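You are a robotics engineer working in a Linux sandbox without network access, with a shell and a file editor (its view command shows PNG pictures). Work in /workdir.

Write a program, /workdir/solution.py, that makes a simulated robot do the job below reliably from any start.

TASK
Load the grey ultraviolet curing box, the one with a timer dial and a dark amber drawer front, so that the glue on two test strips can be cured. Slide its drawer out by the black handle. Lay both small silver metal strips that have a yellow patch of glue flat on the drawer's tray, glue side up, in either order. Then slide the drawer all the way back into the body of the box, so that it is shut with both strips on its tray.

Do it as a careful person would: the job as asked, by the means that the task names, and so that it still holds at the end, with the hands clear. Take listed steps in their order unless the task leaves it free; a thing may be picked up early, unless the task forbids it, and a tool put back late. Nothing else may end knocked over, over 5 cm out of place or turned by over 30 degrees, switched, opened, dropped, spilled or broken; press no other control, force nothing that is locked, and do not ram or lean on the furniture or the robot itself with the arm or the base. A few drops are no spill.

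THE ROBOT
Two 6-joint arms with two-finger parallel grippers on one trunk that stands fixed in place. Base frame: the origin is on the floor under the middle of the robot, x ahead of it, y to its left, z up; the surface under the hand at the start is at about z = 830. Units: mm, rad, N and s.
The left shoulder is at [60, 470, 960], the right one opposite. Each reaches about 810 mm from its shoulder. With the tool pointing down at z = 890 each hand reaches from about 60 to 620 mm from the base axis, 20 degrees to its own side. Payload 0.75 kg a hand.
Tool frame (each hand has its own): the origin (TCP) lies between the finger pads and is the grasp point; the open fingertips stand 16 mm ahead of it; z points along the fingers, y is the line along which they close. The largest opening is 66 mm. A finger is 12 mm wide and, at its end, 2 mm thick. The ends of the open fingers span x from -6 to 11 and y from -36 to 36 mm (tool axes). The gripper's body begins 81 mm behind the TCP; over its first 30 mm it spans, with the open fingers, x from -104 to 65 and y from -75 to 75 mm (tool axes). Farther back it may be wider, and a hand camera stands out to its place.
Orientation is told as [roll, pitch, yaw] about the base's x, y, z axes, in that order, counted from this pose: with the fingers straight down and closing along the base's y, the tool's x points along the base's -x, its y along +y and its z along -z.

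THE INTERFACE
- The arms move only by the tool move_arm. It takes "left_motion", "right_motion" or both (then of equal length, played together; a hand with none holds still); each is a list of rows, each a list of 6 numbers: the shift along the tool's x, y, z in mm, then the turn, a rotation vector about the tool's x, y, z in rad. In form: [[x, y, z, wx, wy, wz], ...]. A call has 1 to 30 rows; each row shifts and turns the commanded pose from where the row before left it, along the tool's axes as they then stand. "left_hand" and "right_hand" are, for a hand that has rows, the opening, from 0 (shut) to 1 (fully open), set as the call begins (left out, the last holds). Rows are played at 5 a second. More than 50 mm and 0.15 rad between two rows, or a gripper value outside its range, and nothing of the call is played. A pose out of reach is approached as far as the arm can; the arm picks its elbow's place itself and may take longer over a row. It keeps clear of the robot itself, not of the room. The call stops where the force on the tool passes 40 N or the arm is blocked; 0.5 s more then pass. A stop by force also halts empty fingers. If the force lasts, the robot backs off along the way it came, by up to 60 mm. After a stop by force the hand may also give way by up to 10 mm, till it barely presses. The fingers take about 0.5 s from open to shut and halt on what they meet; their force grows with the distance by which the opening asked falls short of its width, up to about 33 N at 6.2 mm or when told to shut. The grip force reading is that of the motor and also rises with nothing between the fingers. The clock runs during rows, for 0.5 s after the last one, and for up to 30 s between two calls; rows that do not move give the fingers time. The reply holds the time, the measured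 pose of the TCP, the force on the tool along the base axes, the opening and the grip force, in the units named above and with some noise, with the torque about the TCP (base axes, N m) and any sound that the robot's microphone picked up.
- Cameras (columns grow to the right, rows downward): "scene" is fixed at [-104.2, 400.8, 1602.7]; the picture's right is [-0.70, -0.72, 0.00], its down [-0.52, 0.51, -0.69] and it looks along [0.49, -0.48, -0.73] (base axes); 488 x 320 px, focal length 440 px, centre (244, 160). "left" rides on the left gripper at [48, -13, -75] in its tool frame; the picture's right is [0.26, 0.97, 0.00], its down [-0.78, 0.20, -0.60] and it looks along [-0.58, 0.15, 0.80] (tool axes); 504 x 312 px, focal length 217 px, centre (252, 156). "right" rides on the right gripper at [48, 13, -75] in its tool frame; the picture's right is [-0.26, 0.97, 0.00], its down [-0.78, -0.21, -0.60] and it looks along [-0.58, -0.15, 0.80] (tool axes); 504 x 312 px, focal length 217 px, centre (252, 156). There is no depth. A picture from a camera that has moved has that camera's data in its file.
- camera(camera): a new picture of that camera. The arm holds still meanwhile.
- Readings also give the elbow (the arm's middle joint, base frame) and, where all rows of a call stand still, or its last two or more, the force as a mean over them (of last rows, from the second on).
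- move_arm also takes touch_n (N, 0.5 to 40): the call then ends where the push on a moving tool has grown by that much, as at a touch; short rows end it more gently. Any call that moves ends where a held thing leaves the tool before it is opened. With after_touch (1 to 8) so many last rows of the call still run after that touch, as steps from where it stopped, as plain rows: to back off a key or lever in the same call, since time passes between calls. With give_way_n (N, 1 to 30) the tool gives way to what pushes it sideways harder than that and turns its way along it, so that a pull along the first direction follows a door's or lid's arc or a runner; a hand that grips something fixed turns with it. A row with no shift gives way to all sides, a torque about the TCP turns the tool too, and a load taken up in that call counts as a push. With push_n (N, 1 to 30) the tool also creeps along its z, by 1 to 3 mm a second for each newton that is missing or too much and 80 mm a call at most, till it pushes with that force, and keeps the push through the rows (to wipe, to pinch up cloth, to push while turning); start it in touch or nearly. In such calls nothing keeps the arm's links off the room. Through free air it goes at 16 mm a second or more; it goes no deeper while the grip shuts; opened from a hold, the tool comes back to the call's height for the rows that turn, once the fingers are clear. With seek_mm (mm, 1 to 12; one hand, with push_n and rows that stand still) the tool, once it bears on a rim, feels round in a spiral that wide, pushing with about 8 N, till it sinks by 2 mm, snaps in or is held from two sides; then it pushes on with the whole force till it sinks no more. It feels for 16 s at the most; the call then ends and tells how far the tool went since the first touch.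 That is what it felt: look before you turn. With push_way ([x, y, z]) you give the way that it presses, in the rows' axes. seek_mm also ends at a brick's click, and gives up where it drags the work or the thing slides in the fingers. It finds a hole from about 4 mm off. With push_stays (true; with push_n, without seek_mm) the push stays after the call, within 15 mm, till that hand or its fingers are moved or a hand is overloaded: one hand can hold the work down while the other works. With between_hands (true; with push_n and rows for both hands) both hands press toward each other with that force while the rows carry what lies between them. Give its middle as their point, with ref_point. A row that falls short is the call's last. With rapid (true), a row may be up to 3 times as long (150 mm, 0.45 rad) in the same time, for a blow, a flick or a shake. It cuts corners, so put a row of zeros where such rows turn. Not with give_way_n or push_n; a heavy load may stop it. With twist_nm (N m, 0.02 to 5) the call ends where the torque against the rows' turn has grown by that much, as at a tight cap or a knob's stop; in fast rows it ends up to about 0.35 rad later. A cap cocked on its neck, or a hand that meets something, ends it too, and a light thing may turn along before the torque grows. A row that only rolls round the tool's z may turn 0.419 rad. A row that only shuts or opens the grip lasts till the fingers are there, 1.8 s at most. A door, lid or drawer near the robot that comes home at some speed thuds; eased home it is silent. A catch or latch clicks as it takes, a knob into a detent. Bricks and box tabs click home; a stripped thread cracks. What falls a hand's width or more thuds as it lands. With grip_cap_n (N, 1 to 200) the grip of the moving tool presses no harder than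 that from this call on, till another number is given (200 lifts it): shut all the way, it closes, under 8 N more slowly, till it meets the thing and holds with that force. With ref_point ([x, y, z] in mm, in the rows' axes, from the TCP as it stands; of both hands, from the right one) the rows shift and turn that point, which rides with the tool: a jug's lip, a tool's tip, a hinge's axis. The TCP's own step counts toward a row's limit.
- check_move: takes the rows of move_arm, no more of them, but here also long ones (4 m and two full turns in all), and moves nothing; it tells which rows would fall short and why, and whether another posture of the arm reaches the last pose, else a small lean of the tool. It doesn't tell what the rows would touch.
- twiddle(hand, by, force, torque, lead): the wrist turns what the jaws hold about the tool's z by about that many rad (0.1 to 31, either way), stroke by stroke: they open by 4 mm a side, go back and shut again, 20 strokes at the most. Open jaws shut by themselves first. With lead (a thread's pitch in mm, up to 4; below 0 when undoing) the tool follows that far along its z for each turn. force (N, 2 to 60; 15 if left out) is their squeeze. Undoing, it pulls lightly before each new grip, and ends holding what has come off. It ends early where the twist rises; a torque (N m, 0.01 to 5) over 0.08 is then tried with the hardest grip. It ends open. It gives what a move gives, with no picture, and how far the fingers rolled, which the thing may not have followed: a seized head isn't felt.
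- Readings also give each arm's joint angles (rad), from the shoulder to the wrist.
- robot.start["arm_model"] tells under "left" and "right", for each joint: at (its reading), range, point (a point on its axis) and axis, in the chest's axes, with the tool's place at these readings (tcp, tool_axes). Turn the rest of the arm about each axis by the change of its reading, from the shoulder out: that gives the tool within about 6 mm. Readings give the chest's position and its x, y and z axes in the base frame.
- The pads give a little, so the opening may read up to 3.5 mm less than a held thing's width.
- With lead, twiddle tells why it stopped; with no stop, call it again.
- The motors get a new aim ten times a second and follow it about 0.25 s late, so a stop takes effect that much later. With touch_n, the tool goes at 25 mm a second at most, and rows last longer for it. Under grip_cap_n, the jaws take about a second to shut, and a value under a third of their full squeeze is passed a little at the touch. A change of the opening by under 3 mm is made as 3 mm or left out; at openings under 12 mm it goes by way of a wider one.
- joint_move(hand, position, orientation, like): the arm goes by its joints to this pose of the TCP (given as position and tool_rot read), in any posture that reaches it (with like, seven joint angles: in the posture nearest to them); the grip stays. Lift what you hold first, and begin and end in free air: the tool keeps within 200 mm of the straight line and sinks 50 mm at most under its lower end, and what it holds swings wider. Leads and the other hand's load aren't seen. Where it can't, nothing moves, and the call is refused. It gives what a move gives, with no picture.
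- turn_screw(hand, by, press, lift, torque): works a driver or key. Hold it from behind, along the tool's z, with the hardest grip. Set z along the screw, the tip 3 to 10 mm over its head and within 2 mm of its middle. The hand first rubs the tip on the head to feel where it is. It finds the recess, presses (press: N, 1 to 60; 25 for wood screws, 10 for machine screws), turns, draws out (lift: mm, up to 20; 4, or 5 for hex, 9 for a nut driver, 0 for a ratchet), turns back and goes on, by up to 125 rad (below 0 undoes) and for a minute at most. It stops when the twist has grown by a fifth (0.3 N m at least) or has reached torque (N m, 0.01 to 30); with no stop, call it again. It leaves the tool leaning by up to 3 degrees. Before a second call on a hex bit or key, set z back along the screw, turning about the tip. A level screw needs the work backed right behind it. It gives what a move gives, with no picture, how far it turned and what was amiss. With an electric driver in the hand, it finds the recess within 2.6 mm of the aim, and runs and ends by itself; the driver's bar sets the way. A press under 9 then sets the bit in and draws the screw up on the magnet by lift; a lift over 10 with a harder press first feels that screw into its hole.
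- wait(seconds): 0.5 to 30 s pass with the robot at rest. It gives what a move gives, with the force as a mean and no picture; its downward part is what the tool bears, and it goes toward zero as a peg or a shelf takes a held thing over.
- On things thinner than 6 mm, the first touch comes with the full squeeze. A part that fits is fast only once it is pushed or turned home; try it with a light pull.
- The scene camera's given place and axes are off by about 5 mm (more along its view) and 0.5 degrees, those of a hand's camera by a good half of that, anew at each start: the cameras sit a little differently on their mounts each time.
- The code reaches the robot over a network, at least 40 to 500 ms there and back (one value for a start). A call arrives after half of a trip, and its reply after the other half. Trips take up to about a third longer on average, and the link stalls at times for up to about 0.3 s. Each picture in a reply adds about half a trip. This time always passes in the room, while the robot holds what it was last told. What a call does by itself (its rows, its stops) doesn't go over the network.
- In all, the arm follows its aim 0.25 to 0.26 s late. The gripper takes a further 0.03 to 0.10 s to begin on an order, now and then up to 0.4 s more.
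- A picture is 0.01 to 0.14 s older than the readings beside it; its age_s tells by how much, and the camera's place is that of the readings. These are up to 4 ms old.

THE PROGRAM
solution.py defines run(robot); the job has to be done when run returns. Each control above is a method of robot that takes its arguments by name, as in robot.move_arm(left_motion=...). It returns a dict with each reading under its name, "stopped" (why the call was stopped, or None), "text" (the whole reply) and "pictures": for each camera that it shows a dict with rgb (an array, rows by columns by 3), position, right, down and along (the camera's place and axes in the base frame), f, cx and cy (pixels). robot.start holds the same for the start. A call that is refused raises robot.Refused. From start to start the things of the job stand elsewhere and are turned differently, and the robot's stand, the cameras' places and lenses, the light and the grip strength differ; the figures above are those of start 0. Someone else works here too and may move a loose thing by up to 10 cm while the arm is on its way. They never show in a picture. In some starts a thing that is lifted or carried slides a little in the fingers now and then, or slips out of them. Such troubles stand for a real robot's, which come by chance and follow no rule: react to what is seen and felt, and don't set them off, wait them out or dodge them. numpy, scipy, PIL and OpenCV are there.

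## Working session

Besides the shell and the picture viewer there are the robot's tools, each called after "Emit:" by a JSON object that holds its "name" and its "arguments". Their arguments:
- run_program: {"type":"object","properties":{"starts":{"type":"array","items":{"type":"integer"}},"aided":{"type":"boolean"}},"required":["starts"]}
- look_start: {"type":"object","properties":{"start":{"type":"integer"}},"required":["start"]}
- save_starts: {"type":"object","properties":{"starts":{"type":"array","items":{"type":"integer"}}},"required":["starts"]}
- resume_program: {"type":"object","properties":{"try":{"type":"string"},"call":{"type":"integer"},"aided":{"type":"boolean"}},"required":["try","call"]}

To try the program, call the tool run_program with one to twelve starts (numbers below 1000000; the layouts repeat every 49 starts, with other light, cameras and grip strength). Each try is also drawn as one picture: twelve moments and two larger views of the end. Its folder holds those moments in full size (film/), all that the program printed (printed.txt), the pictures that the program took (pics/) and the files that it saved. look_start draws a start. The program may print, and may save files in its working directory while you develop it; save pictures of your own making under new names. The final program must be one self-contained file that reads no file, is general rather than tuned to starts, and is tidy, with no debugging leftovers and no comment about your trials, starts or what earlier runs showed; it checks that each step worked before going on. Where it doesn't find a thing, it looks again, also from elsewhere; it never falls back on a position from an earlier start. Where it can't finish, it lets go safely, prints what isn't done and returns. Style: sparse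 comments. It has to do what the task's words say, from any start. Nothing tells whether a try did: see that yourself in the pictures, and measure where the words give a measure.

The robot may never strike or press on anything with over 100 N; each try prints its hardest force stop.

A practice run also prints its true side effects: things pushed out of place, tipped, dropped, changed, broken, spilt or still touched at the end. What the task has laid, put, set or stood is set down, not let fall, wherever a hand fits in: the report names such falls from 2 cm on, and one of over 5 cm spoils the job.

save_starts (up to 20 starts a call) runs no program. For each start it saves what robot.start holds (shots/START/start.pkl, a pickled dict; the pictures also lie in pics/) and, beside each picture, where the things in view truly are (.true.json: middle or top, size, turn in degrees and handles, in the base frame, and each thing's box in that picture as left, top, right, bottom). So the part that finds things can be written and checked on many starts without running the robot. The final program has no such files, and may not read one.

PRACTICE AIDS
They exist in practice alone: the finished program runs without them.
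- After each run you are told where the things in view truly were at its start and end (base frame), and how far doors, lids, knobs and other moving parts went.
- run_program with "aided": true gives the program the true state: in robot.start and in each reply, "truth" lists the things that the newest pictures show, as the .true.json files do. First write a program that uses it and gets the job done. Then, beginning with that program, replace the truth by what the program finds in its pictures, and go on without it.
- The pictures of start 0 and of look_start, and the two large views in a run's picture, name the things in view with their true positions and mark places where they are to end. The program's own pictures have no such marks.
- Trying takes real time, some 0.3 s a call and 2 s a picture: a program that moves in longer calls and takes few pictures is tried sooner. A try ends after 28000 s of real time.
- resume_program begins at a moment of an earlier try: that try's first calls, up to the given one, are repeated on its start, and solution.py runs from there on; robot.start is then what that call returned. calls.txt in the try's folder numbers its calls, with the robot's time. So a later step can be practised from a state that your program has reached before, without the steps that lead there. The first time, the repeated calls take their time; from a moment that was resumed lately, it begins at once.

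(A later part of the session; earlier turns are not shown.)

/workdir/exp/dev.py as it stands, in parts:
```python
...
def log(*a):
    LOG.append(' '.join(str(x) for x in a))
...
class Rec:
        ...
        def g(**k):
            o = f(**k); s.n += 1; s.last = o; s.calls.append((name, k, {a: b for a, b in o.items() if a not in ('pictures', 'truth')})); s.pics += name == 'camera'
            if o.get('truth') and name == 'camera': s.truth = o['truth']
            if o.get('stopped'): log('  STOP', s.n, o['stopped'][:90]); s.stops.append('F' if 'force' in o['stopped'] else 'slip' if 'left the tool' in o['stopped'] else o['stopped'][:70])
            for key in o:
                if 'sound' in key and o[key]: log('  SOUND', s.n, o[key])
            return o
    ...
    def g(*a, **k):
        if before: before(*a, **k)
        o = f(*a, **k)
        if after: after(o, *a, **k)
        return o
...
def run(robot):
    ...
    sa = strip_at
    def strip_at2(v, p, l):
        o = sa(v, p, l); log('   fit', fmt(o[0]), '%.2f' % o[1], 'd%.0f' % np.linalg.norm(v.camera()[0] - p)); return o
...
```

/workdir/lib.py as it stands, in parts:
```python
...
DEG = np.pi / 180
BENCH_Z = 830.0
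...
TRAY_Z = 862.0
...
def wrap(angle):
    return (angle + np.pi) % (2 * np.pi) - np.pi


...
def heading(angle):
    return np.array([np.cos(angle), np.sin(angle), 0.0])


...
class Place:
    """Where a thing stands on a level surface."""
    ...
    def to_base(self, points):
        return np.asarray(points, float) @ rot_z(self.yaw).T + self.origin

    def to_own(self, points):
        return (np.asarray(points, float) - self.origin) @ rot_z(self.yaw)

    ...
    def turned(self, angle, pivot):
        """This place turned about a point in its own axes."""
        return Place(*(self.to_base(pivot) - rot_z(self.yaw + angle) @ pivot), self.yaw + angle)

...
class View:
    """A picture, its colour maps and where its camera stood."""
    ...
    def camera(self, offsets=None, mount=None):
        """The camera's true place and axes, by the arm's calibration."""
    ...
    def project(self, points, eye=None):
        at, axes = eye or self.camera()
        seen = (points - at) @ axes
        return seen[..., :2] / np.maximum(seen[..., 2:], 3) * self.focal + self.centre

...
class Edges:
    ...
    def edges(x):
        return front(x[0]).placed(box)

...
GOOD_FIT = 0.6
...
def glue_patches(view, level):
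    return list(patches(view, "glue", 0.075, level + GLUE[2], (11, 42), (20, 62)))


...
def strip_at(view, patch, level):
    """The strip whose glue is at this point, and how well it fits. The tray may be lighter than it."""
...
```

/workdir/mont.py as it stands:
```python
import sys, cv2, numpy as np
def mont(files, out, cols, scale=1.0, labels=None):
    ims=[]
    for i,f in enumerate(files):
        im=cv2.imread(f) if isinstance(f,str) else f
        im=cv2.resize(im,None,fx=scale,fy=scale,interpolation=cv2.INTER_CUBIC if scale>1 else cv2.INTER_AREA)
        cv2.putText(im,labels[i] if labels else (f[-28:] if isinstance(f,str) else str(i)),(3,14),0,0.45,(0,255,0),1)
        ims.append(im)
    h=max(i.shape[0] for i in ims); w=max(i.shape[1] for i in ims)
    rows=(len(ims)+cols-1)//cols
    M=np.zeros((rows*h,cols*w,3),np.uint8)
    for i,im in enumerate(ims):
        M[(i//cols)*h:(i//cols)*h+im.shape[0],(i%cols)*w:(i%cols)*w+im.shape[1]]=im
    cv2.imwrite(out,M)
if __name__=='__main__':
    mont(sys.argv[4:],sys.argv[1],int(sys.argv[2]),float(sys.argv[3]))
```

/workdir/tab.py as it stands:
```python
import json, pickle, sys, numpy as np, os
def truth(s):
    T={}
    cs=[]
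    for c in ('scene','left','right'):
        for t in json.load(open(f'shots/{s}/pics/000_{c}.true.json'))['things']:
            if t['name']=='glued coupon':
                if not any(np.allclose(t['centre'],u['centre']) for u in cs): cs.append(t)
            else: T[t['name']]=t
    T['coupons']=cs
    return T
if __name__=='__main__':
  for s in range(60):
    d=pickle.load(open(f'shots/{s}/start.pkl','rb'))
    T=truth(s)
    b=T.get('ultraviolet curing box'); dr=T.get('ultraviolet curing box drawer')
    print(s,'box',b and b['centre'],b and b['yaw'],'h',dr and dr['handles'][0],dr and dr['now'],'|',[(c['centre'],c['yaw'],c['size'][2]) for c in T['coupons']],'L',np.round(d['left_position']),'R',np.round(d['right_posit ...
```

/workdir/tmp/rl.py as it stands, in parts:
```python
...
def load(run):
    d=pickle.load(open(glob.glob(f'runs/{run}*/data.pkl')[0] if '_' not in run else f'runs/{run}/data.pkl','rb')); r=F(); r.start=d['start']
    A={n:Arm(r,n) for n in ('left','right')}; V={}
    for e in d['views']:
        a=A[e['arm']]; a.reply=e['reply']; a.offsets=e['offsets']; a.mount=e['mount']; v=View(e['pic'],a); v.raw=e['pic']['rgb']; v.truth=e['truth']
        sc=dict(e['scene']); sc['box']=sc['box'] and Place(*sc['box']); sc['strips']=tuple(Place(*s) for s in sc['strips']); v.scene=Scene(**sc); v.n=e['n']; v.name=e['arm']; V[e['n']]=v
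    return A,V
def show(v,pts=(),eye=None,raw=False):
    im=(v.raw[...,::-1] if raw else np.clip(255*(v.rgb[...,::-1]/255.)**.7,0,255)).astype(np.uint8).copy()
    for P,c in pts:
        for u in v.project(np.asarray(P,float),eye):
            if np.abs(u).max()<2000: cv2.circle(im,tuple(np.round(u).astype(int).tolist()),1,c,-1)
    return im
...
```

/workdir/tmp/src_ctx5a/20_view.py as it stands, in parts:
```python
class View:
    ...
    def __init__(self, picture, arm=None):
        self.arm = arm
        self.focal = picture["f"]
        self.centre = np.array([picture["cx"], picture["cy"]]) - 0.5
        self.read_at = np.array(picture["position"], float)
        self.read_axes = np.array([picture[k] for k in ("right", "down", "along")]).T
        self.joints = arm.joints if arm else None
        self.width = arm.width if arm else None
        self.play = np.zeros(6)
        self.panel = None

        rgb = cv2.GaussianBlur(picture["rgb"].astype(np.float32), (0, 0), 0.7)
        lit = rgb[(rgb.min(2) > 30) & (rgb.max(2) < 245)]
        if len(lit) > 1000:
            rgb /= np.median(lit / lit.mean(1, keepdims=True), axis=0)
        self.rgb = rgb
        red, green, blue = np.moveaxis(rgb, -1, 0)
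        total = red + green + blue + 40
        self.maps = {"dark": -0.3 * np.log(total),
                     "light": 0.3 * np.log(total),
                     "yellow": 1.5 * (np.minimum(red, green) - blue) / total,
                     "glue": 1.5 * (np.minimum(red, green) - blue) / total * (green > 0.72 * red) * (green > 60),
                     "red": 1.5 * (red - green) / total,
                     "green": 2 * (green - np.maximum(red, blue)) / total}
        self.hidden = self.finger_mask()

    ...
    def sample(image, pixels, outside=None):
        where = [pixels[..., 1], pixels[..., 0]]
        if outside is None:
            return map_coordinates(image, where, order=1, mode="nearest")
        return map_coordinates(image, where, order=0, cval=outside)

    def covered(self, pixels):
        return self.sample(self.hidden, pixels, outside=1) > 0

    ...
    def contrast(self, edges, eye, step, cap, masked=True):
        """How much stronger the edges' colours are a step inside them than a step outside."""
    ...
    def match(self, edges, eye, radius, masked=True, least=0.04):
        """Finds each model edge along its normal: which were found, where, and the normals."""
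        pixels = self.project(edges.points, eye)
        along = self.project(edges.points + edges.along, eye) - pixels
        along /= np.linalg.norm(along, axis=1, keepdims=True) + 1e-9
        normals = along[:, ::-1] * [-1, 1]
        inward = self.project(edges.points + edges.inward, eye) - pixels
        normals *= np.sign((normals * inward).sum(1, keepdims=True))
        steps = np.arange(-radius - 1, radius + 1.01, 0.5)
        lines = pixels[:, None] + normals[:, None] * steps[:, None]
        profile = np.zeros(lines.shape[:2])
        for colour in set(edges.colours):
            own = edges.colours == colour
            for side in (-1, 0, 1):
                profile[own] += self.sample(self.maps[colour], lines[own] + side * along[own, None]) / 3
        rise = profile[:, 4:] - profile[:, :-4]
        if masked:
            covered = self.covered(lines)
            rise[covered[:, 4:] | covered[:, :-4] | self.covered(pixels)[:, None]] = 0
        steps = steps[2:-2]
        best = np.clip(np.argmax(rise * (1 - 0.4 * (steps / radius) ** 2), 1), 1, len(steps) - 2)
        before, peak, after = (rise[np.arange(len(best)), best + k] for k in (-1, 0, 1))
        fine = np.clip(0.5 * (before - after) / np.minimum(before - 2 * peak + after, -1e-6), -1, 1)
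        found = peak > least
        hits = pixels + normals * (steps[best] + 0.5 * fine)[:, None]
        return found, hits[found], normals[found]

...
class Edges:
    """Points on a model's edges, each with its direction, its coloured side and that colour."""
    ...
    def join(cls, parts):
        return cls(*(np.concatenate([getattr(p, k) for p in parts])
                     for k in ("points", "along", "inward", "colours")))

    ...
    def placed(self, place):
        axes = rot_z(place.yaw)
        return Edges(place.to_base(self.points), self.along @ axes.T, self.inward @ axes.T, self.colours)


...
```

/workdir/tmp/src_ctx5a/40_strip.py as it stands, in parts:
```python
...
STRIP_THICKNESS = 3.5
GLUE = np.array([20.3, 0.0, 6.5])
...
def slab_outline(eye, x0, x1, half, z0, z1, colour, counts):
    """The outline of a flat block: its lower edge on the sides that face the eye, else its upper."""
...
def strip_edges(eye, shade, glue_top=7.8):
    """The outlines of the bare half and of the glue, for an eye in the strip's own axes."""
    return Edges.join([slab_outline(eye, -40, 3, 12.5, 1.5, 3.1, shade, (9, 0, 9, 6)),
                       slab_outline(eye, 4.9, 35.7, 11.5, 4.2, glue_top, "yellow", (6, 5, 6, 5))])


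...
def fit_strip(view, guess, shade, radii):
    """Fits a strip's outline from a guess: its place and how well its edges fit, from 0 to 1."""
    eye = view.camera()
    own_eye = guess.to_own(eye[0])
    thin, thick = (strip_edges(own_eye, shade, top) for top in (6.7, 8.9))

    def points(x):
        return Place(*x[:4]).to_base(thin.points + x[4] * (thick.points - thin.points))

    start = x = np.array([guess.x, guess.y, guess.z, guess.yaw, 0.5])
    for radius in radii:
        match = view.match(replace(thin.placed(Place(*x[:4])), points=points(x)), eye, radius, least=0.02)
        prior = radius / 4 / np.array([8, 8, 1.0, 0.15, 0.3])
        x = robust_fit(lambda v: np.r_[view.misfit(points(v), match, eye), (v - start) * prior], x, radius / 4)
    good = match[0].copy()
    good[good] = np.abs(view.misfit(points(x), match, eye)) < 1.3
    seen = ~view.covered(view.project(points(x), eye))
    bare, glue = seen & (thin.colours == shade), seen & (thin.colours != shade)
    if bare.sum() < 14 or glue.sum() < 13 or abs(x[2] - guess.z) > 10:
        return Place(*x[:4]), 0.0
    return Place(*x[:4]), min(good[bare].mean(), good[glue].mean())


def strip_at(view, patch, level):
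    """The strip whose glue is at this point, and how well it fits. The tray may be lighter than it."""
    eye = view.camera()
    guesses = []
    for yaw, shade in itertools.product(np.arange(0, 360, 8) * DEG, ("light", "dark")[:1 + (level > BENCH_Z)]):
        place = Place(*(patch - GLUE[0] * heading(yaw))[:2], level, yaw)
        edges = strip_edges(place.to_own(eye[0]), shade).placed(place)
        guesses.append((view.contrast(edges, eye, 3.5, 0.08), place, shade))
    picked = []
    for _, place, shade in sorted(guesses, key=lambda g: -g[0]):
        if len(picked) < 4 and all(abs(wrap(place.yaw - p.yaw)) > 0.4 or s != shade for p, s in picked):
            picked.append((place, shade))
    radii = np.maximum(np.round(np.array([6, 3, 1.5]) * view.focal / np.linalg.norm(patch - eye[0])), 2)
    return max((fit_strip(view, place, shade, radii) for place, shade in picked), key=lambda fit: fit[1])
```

View /workdir/runs/026_start116/film.png

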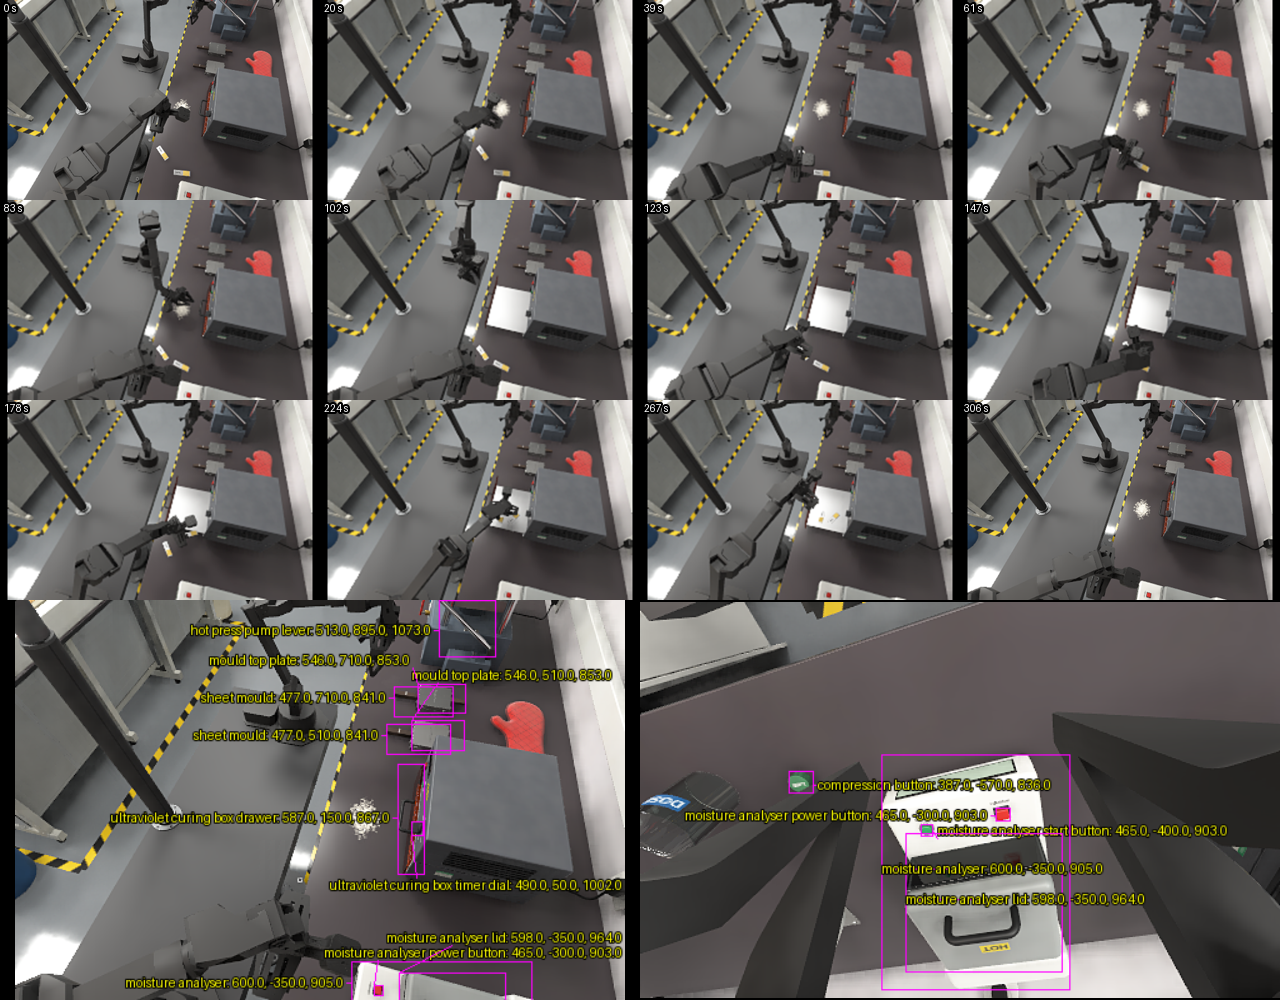

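```bash
cd /workdir && sed -n '/touch 117/,$p' runs/026_start116/log.txt | grep -v "grip\|presettle" | cut -c1-110; python tmp/rl.py 026_start116 $(sed -n '/touch 117/,$p' runs/026_start116/log.txt | grep "^ pic" | awk '{print $2}' | head -9)
```

```text
  touch 117 aim 1 [-2.   2.7  5.1] [14.6, 23.4, -0.9]
 pic 121 right [365 82 915 90 22 0]
   fit (371 80 863 -107) 0.25 d123
   fit (437 91 855 60) 0.62 d171
  seen 121 ['(437 91 862 60)'] hints 1 [([367.0, 78.0, 866.0], -91.0), ([434.0, 86.0, 867.0], 60.0)]
 inspect [366.5  81.3 862. ]
 pic 124 right [390 -30 906 111 46 0]
   fit (364 93 862 -91) 0.50 d203
  seen 124 [] hints 2 [([367.0, 78.0, 866.0], -91.0), ([434.0, 86.0, 867.0], 60.0)]
 pic 126 right [343 -30 907 86 45 0]
   fit (370 100 859 -90) 0.50 d202
  seen 126 [] hints 4 [([367.0, 78.0, 866.0], -91.0), ([434.0, 86.0, 867.0], 60.0)]
 inspect [367.9  67.9 868.5]
 pic 128 right [345 -11 962 85 15 0]
   fit (369 83 862 -99) 0.12 d213
   fit (433 92 861 58) 0.96 d268
  seen 128 ['(433 92 862 58)'] hints 4 [([367.0, 78.0, 866.0], -91.0), ([434.0, 86.0, 867.0], 60.0)]
 pic 130 right [393 -42 912 110 45 0]
   fit (364 93 862 -91) 0.50 d216
  seen 130 [] hints 6 [([367.0, 78.0, 866.0], -91.0), ([434.0, 86.0, 867.0], 60.0)]
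 pic 132 right [360 -13 977 87 30 0]
   fit (372 82 862 -107) 0.17 d222
   fit (433 92 862 58) 1.00 d274
  seen 132 ['(433 92 862 58)'] hints 1 [([367.0, 78.0, 866.0], -91.0), ([434.0, 86.0, 867.0], 60.0)]
 pic 134 right [356 -221 1012 98 0 0]
  seen 134 [] hints 2 [([367.0, 78.0, 866.0], -91.0), ([434.0, 86.0, 867.0], 60.0)]
 pic 136 right [421 -194 1037 33 15 0]
  seen 136 [] hints 2 [([367.0, 78.0, 866.0], -91.0), ([434.0, 86.0, 867.0], 60.0)]
 pic 138 right [315 -159 920 86 46 0]
  seen 138 [] hints 1 [([367.0, 78.0, 866.0], -91.0), ([434.0, 86.0, 867.0], 60.0)]
 pic 140 right [284 -410 1011 78 1 0]
  seen 140 [] hints 2 [([367.0, 78.0, 866.0], -91.0), ([434.0, 86.0, 867.0], 60.0)]
 pic 142 right [218 194 892 43 45 0]
  seen 142 [] hints 0 [([367.0, 78.0, 866.0], -91.0), ([434.0, 86.0, 867.0], 60.0)]
 pic 144 right [278 14 1069 62 15 0]
   fit (364 82 860 -88) 0.75 d313
  seen 144 ['(364 82 862 -88)'] hints 1 [([367.0, 78.0, 866.0], -91.0), ([434.0, 86.0, 867.0], 60.0)]
 inspect [433.4  92.1 862. ]
 pic 146 right [377 37 956 56 15 0]
   fit (368 81 862 -99) 0.14 d175
   fit (433 89 861 59) 1.00 d223
  seen 146 ['(433 89 862 59)'] hints 2 [([367.0, 78.0, 866.0], -91.0), ([434.0, 86.0, 867.0], 60.0)]
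 inspect [363.7  81.7 862. ]
 pic 148 right [313 21 958 61 15 0]
   fit (367 83 859 -89) 1.00 d205
   fit (434 90 860 58) 1.00 d269
  seen 148 ['(367 83 862 -89)', '(434 90 862 58)'] hints 2 [([367.0, 78.0, 866.0], -91.0), ([434.0, 86.0, 867.
 pic 151 left [200 182 1001 -15 33 0]
 drawer 198.9 [200.0]
PULL 157 0 0.0
 pic 160 left [398 183 1000 -15 31 0]
 drawer 0.3 [0.0]
```

View /workdir/tmp/m.png

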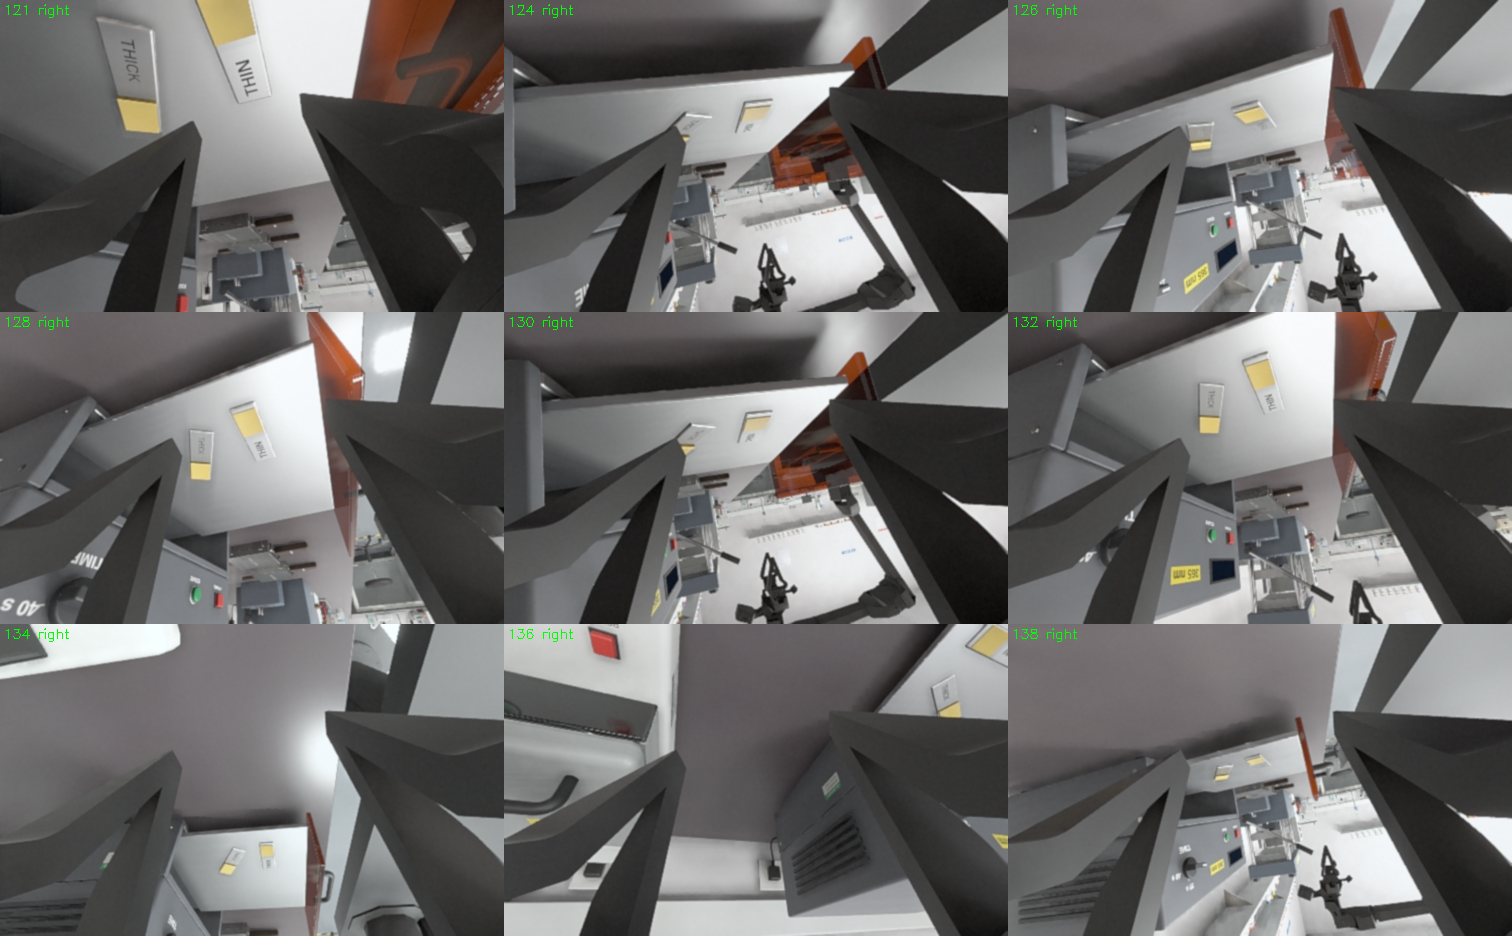

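```bash
cd /workdir && cat > tmp/t1.py <<'E'
from rl import *
import lib
cases=[]
for run in sorted(glob.glob('runs/02[3-6]_*/data.pkl')):
    run=run.split('/')[1]
    A,V=load(run)
    for n,v in V.items():
        if not v.scene.box or v.scene.opening<100: continue
        T=[(np.array(t['centre']),t['yaw']*DEG) for t in v.truth or [] if t['name']=='glued coupon' and t['centre'][2]>860]
        if not T: continue
        # freeze the camera
        eye=v.camera(); v.camera=(lambda e:(lambda *a:e))(eye)
        for p in glue_patches(v,TRAY_Z):
            d=np.linalg.norm(eye[0]-p)
            for c,y in T:
                if np.linalg.norm((c+20*heading(y)-p)[:2])<25 and d<340 and eye[0][2]-TRAY_Z>.35*d:
                    cases.append((run,n,v,p,c,y)); break
print(len(cases))
import copy
for c in cases: c[2].eye=c[2].camera(); 
for c in cases:
    if 'camera' in c[2].__dict__: del c[2].__dict__['camera']
    c[2].arm=None; c[2].read_at,c[2].read_axes=c[2].eye; c[2].scene=None
pickle.dump([(r,n,v.__dict__,p,c,y) for r,n,v,p,c,y in cases],open('tmp/tray.pkl','wb'))
E
cat > tmp/t2.py <<'E'
from rl import *
cases=pickle.load(open('tmp/tray.pkl','rb'))
R=[]
t0=time.time()
for r,n,d,p,c,y in cases:
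    v=View.__new__(View); v.__dict__.update(d); v.maps['either']=v.maps['light']
    s,q=strip_at(v,p,TRAY_Z); R.append((q,np.linalg.norm((s.origin-c)[:2]),wrap(s.yaw-y)/DEG))
    if q<GOOD_FIT or abs(R[-1][2])>4: print(r,n,np.array(R[-1]).round(2).tolist(),end=' | ')
R=np.array(R); g=R[:,0]>=GOOD_FIT
print('\n',len(R),'good',g.sum(),'yaw sd %.2f max %.1f'%(R[g,2].std(),abs(R[g,2]).max()),'pos max %.1f'%R[g,1].max(),'t %.0f'%(time.time()-t0))
E
export OMP_NUM_THREADS=1; python tmp/t1.py && python tmp/t2.py
```

```text
138
023_start24 147 [0.0, 13.57, -0.05] | 023_start24 150 [0.0, 10.02, 0.11] | 023_start28 170 [0.0, 12.87, -1.9] | 023_start3 142 [0.0, 5.11, -1.48] | 023_start3 147 [0.42, 7.24, -1.17] | 023_start9 121 [0.0, 6.81, -0.7] | 024_start24 167 [0.0, 3.95, 0.07] | 024_start27 150 [0.42, 21.18, 0.29] | 024_start27 153 [0.42, 12.88, 0.47] | 025_start100 156 [0.08, 36.71, -177.49] | 025_start103 76 [0.0, 5.08, -0.71] | 025_start103 79 [0.0, 1.29, -0.64] | 025_start105 74 [0.0, 7.37, 0.43] | 025_start106 118 [0.33, 36.88, -91.33] | 025_start108 108 [0.54, 10.96, 1.18] | 025_start108 111 [0.33, 3.13, 2.38] | 025_start109 97 [0.08, 28.26, 179.37] | 025_start109 100 [0.46, 13.56, 4.32] | 025_start109 100 [0.08, 35.54, 55.29] | 025_start98 129 [0.0, 2.56, -0.67] | 026_start110 100 [0.29, 39.33, 134.19] | 026_start110 103 [0.38, 0.29, -0.85] | 026_start111 104 [0.21, 17.94, -79.49] | 026_start112 121 [0.46, 13.02, -0.24] | 026_start112 167 [0.15, 34.8, -126.37] | 026_start113 64 [0.0, 31.53, -143.53] | 026_start113 116 [0.54, 5.78, 3.46] | 026_start113 118 [0.45, 7.57, 0.37] | 026_start113 118 [0.5, 11.77, -11.08] | 026_start114 56 [0.25, 9.04, -17.18] | 026_start114 111 [0.29, 19.86, 48.91] | 026_start116 121 [0.25, 4.55, -15.99] | 026_start116 124 [0.5, 15.83, 0.26] |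 026_start116 126 [0.5, 22.11, 1.49] | 026_start116 128 [0.12, 4.88, -7.8] | 026_start116 130 [0.5, 15.7, 0.35] | 026_start116 132 [0.17, 6.64, -15.91] | 026_start116 146 [0.14, 3.02, -8.19] | 
 138 good 100 yaw sd 1.42 max 4.0 pos max 22.5 t 14
```

```bash
cd /workdir && cp -r src tmp/src_ctx6a && python - <<'E'
p='src/20_view.py'; s=open(p).read()
s=s.replace("""                     "light": 0.3 * np.log(total),
""","""                     "light": 0.3 * np.log(total),
                     "either": 0.3 * np.log(total),
""")
s=s.replace("""        rise = profile[:, 4:] - profile[:, :-4]
""","""        rise = profile[:, 4:] - profile[:, :-4]
        rise = np.where((edges.colours == "either")[:, None], np.abs(rise), rise)
""")
open(p,'w').write(s)
p='src/40_strip.py'; s=open(p).read()
s=s.replace("""    return max((fit_strip(view, place, shade, radii) for place, shade in picked), key=lambda fit: fit[1])
""","""    best = max((fit_strip(view, place, shade, radii) for place, shade in picked), key=lambda fit: fit[1])
    if best[1] < GOOD_FIT and level > BENCH_Z:
        guesses = [Place(*(patch - GLUE[0] * heading(yaw))[:2], level, yaw) for yaw in np.arange(0, 360, 4) * DEG]
        def glue(place):
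            return view.contrast(slab_outline(place.to_own(eye[0]), 4.9, 35.7, 11.5, 4.2, 7.8, "yellow", (6, 5, 6, 5)).placed(place), eye, 2, 0.3)
        yaw = max(guesses, key=glue).yaw
        fits = [fit_strip(view, Place(*(patch - GLUE[0] * heading(y))[:2], level, y), "either", radii[1:]) for y in (yaw, yaw + np.pi)]
        best = max(fits, key=lambda fit: fit[1])
        print('  other %.2f' % min(f[1] for f in fits), end=' ')
    return best
""")
open(p,'w').write(s)
E
./build.sh exp/dev.py; sed -i 's/if q<GOOD_FIT or abs(R\[-1\]\[2\])>4: print(r,n,np.array(R\[-1\]).round(2).tolist(),end=. | .)/if q<GOOD_FIT or abs(R[-1][2])>4: print(r,n,np.array(R[-1]).round(2).tolist())/' tmp/t2.py; OMP_NUM_THREADS=1 python tmp/t2.py
```

```text
  other 0.00 023_start24 147 [0.0, 13.54, -0.04]
  other 0.00 023_start24 150 [0.0, 16.93, -15.39]
  other 0.00 023_start28 170 [0.0, 36.54, 108.82]
  other 0.00 023_start3 142 [0.0, 13.7, -17.1]
  other 0.00 023_start3 147 [0.42, 7.25, -1.18]
  other 0.00 023_start9 121 [0.0, 43.98, -179.95]
  other 0.00 024_start24 167 [0.0, 34.94, -69.0]
  other 0.00 024_start27 150 [0.46, 21.19, 3.42]
  other 0.00 024_start27 153 [0.42, 13.23, 4.08]
  other 0.00 025_start100 156 [0.08, 37.01, -177.57]
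  other 0.00 025_start103 76 [0.0, 1.07, 0.14]
  other 0.00 025_start103 79 [0.0, 7.64, -16.89]
  other 0.00 025_start105 74 [0.0, 35.04, -179.07]
  other 0.00 025_start106 118 [0.0, 43.53, 178.32]
  other 0.00   other 0.00 025_start108 111 [0.12, 38.69, -179.19]
  other 0.00 025_start109 97 [0.08, 28.8, -178.8]
  other 0.04 025_start109 100 [0.46, 13.63, 4.3]
  other 0.00 025_start109 100 [0.0, 17.83, -37.19]
  other 0.00 025_start98 129 [0.0, 2.83, 1.05]
  other 0.00 026_start110 100 [0.04, 39.65, -179.59]
  other 0.12 026_start110 103 [0.38, 2.05, 2.84]
  other 0.00 026_start111 104 [0.0, 40.52, 178.76]
  other 0.08 026_start112 121 [0.46, 12.97, -0.37]
  other 0.00 026_start112 167 [0.21, 24.68, -86.66]
  other 0.00 026_start113 64 [0.0, 34.3, 111.0]
  other 0.04   other 0.04 026_start113 118 [0.29, 11.28, 7.78]
  other 0.42   other 0.08 026_start114 56 [0.59, 8.28, -0.1]
  other 0.00 026_start114 111 [0.06, 51.44, -180.0]
  other 0.00   other 0.33 026_start116 124 [0.46, 15.83, 0.27]
  other 0.42 026_start116 126 [0.5, 16.4, -2.05]
  other 0.00 026_start116 128 [0.17, 32.07, -179.68]
  other 0.33 026_start116 130 [0.46, 16.2, 3.75]
  other 0.00 026_start116 132 [0.15, 29.56, -179.81]
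  other 0.00 026_start116 146 [0.0, 37.28, -179.7]

 138 good 104 yaw sd 1.42 max 4.0 pos max 22.5 t 17
```

```bash
cd /workdir && cat > tmp/t3.py <<'E'
from rl import *
cases=pickle.load(open('tmp/tray.pkl','rb'))
out=[];lab=[]
import io,contextlib
for r,n,d,p,c,y in cases:
    v=View.__new__(View); v.__dict__.update(d); v.maps['either']=v.maps['light']
    with contextlib.redirect_stdout(io.StringIO()): s,q=strip_at(v,p,TRAY_Z)
    if q<GOOD_FIT:
        u=v.project(p-20*heading(y)); h=int(55*v.focal/np.linalg.norm(p-v.camera()[0]))
        im=cv2.copyMakeBorder(v.raw[...,::-1],200,200,200,200,cv2.BORDER_CONSTANT); x0,y0=(u+200-h).astype(int)
        im=cv2.resize(im[max(y0,0):y0+2*h,max(x0,0):x0+2*h],(200,200),interpolation=cv2.INTER_CUBIC)
        out.append(im);lab.append(f'{r[9:]} {n} {q:.2f}')
mont(out,'tmp/m.png',7,1,lab)
E
OMP_NUM_THREADS=1 python tmp/t3.py
```

```text
(no output)
```

View /workdir/tmp/m.png

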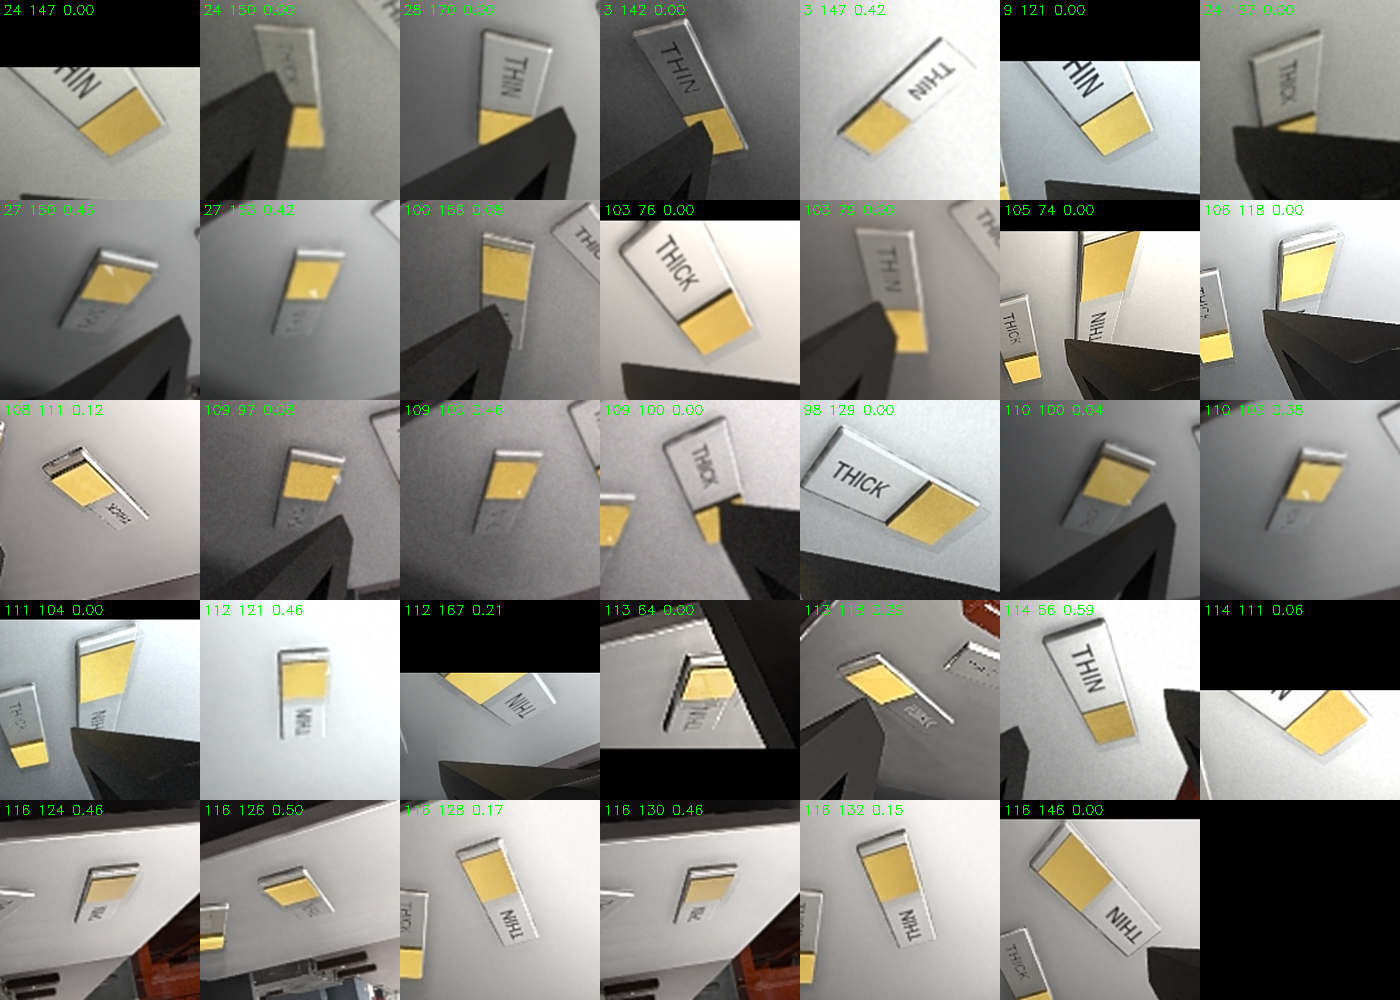

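```bash
cd /workdir && cp tmp/src_ctx6a/20_view.py tmp/src_ctx6a/40_strip.py src/ && python - <<'E'
p='src/40_strip.py'; s=open(p).read()
s=s.replace('''    """The outlines of the bare half and of the glue, for an eye in the strip's own axes."""
    return Edges.join([slab_outline(eye, -40, 3, 12.5, 1.5, 3.1, shade, (9, 0, 9, 6)),
                       slab_outline(eye, 4.9, 35.7, 11.5, 4.2, glue_top, "yellow", (6, 5, 6, 5))])
''','''    """The outlines of the glue and, given its shade, of the bare half; the eye is in the strip's own axes."""
    glue = slab_outline(eye, 4.9, 35.7, 11.5, 4.2, glue_top, "yellow", (6, 5, 6, 5))
    return Edges.join([slab_outline(eye, -40, 3, 12.5, 1.5, 3.1, shade, (9, 0, 9, 6)), glue]) if shade else glue
''')
s=s.replace('''    bare, glue = seen & (thin.colours == shade), seen & (thin.colours != shade)
    if bare.sum() < 14 or glue.sum() < 13 or abs(x[2] - guess.z) > 10:
        return Place(*x[:4]), 0.0
    return Place(*x[:4]), min(good[bare].mean(), good[glue].mean())
''','''    parts = [seen & (thin.colours == colour) for colour in set(thin.colours)]
    if min(part.sum() for part in parts) < 14 or abs(x[2] - guess.z) > 10:
        return Place(*x[:4]), 0.0
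    return Place(*x[:4]), min(good[part].mean() for part in parts)
''')
a=s.index('def strip_at')
s=s[:a]+'''def fit_outline(view, patch, level, shades):
    """The best fit of a strip whose glue is at this point, with its bare half in one of these shades."""
    eye = view.camera()
    guesses = []
    for yaw, shade in itertools.product(np.arange(0, 360, 8) * DEG, shades):
        place = Place(*(patch - GLUE[0] * heading(yaw))[:2], level, yaw)
        edges = strip_edges(place.to_own(eye[0]), shade).placed(place)
        guesses.append((view.contrast(edges, eye, 3.5, 0.08), place, shade))
    picked = []
    for _, place, shade in sorted(guesses, key=lambda g: -g[0]):
        if len(picked) < 4 and all(abs(wrap(place.yaw - p.yaw)) > 0.4 or s != shade for p, s in picked):
            picked.append((place, shade))
    radii = np.maximum(np.round(np.array([6, 3, 1.5]) * view.focal / np.linalg.norm(patch - eye[0])), 2)
    return max((fit_strip(view, place, shade, radii) for place, shade in picked), key=lambda fit: fit[1])


def lettering(view, strip):
    """How mottled a picture is where the lettering on a strip's bare half would show."""
    x, y = np.mgrid[-34:-3:3, -6:7:3]
    pixels = view.project(strip.to_base(np.stack([x, y, np.full(x.shape, STRIP_THICKNESS)], -1)))
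    steps = np.abs(np.diff(view.sample(view.maps["light"], pixels), 2, axis=0))
    seen = ~view.covered(pixels)
    return (steps * (seen[:-2] & seen[2:])).mean()


def strip_at(view, patch, level):
    """The strip whose glue is at this point, and how well it fits.

    On the tray it may look darker than its ground, or show by nothing but its glue and its lettering.
    """
    strip, quality = fit_outline(view, patch, level, ("light", "dark") if level > BENCH_Z else ("light",))
    if quality >= GOOD_FIT or level == BENCH_Z:
        return strip, quality
    strip, quality = fit_outline(view, patch, level, (None,))
    reverse, strip = sorted((strip, strip.turned(np.pi, GLUE)), key=lambda place: lettering(view, place))
    print('  q %.2f let %.4f %.4f' % (quality, lettering(view, strip), lettering(view, reverse)), end=' ')
    return strip, quality * (quality > 0.8 and lettering(view, strip) > 3 * lettering(view, reverse) + 0.002)
'''
open(p,'w').write(s)
E
./build.sh exp/dev.py; sed -i "s/if q<GOOD_FIT or abs(R\[-1\]\[2\])>4: print/if 1 and (q<GOOD_FIT or abs(R[-1][2])>4 or fit_outline(v,p,TRAY_Z,('light','dark'))[1]<GOOD_FIT): print/" tmp/t2.py; OMP_NUM_THREADS=1 python tmp/t2.py
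```

```text
  q 1.00 let 0.0475 0.0019 023_start24 147 [1.0, 11.71, 0.6]
  q 0.00 let 0.0030 0.0018 023_start24 150 [0.0, 9.31, 2.64]
  q 0.00 let 0.0036 0.0000 023_start28 170 [0.0, 19.12, 44.32]
  q 0.00 let 0.0549 0.0074 023_start3 142 [0.0, 6.34, -0.19]
  q 1.00 let 0.0320 0.0025 023_start3 147 [1.0, 7.26, -1.24]
  q 1.00 let 0.0457 0.0001 023_start3 176 [1.0, 6.07, 1.7]
  q 1.00 let 0.0508 0.0000 023_start9 121 [1.0, 3.62, 0.02]
  q 0.00 let 0.0017 0.0013 024_start24 167 [0.0, 34.94, -69.0]
  q 1.00 let 0.0126 0.0076 024_start27 150 [0.0, 21.35, 1.39]
  q 1.00 let 0.0070 0.0032 024_start27 153 [0.0, 12.74, 0.54]
  q 1.00 let 0.0047 0.0000 025_start100 156 [1.0, 36.87, -178.34]
  q 0.00 let 0.0448 0.0000 025_start103 76 [0.0, 3.5, 0.39]
  q 0.00 let 0.0153 0.0004 025_start103 79 [0.0, 1.49, 1.62]
  q 1.00 let 0.0410 0.0000 025_start105 74 [1.0, 11.28, 0.95]
  q 1.00 let 0.0041 0.0000 025_start106 118 [1.0, 43.57, 178.59]
  q 1.00 let 0.0465 0.0050 025_start108 108 [1.0, 1.9, -0.64]
  q 1.00 let 0.0224 0.0085 025_start108 111 [0.0, 2.37, -0.09]
  q 1.00 let 0.0056 0.0036 025_start109 97 [0.0, 27.82, -178.28]
  q 1.00 let 0.0093 0.0059 025_start109 100 [0.0, 12.48, 1.49]
  q 0.00 let 0.0077 0.0016 025_start109 100 [0.0, 11.76, -22.31]
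  q 0.00 let 0.0509 0.0000 025_start98 129 [0.0, 1.28, -0.65]
  q 1.00 let 0.0458 0.0000 025_start98 132 [1.0, 4.59, -0.13]
  q 1.00 let 0.0052 0.0017 026_start110 100 [0.0, 39.48, 179.95]
  q 1.00 let 0.0062 0.0033 026_start110 103 [0.0, 0.67, 0.13]
  q 1.00 let 0.0000 0.0000 026_start111 104 [0.0, 40.73, 178.64]
  q 1.00 let 0.0119 0.0102 026_start112 121 [0.0, 12.43, -0.25]
  q 0.00 let 0.0277 0.0000 026_start112 167 [0.0, 32.59, -132.65]
  q 0.00 let 0.0016 0.0000 026_start113 64 [0.0, 20.31, -69.0]
  q 1.00 let 0.0208 0.0013 026_start113 116 [1.0, 8.77, -0.15]
  q 1.00 let 0.0383 0.0108 026_start113 118 [1.0, 39.56, 179.98]
  q 1.00 let 0.0108 0.0031 026_start113 118 [0.0, 7.41, -0.08]
  q 1.00 let 0.0922 0.0037 026_start114 56 [1.0, 14.83, 0.7]
  q 1.00 let 0.0202 0.0027 026_start114 111 [1.0, 11.3, 0.44]
  q 0.71 let 0.0446 0.0001 026_start116 121 [0.0, 21.0, -89.07]
  q 1.00 let 0.0170 0.0087 026_start116 124 [0.0, 31.52, -179.08]
  q 1.00 let 0.0175 0.0073 026_start116 126 [0.0, 22.98, -179.48]
  q 1.00 let 0.0289 0.0251 026_start116 128 [0.0, 5.6, 0.33]
  q 1.00 let 0.0156 0.0082 026_start116 130 [0.0, 25.66, -178.77]
  q 1.00 let 0.0386 0.0367 026_start116 132 [0.0, 30.69, -179.29]
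  q 1.00 let 0.0487 0.0022 026_start116 146 [1.0, 3.91, 0.46]
  q 1.00 let 0.0345 0.0000 026_start117 81 [1.0, 4.27, -0.41]

 138 good 112 yaw sd 29.28 max 180.0 pos max 43.6 t 29
```

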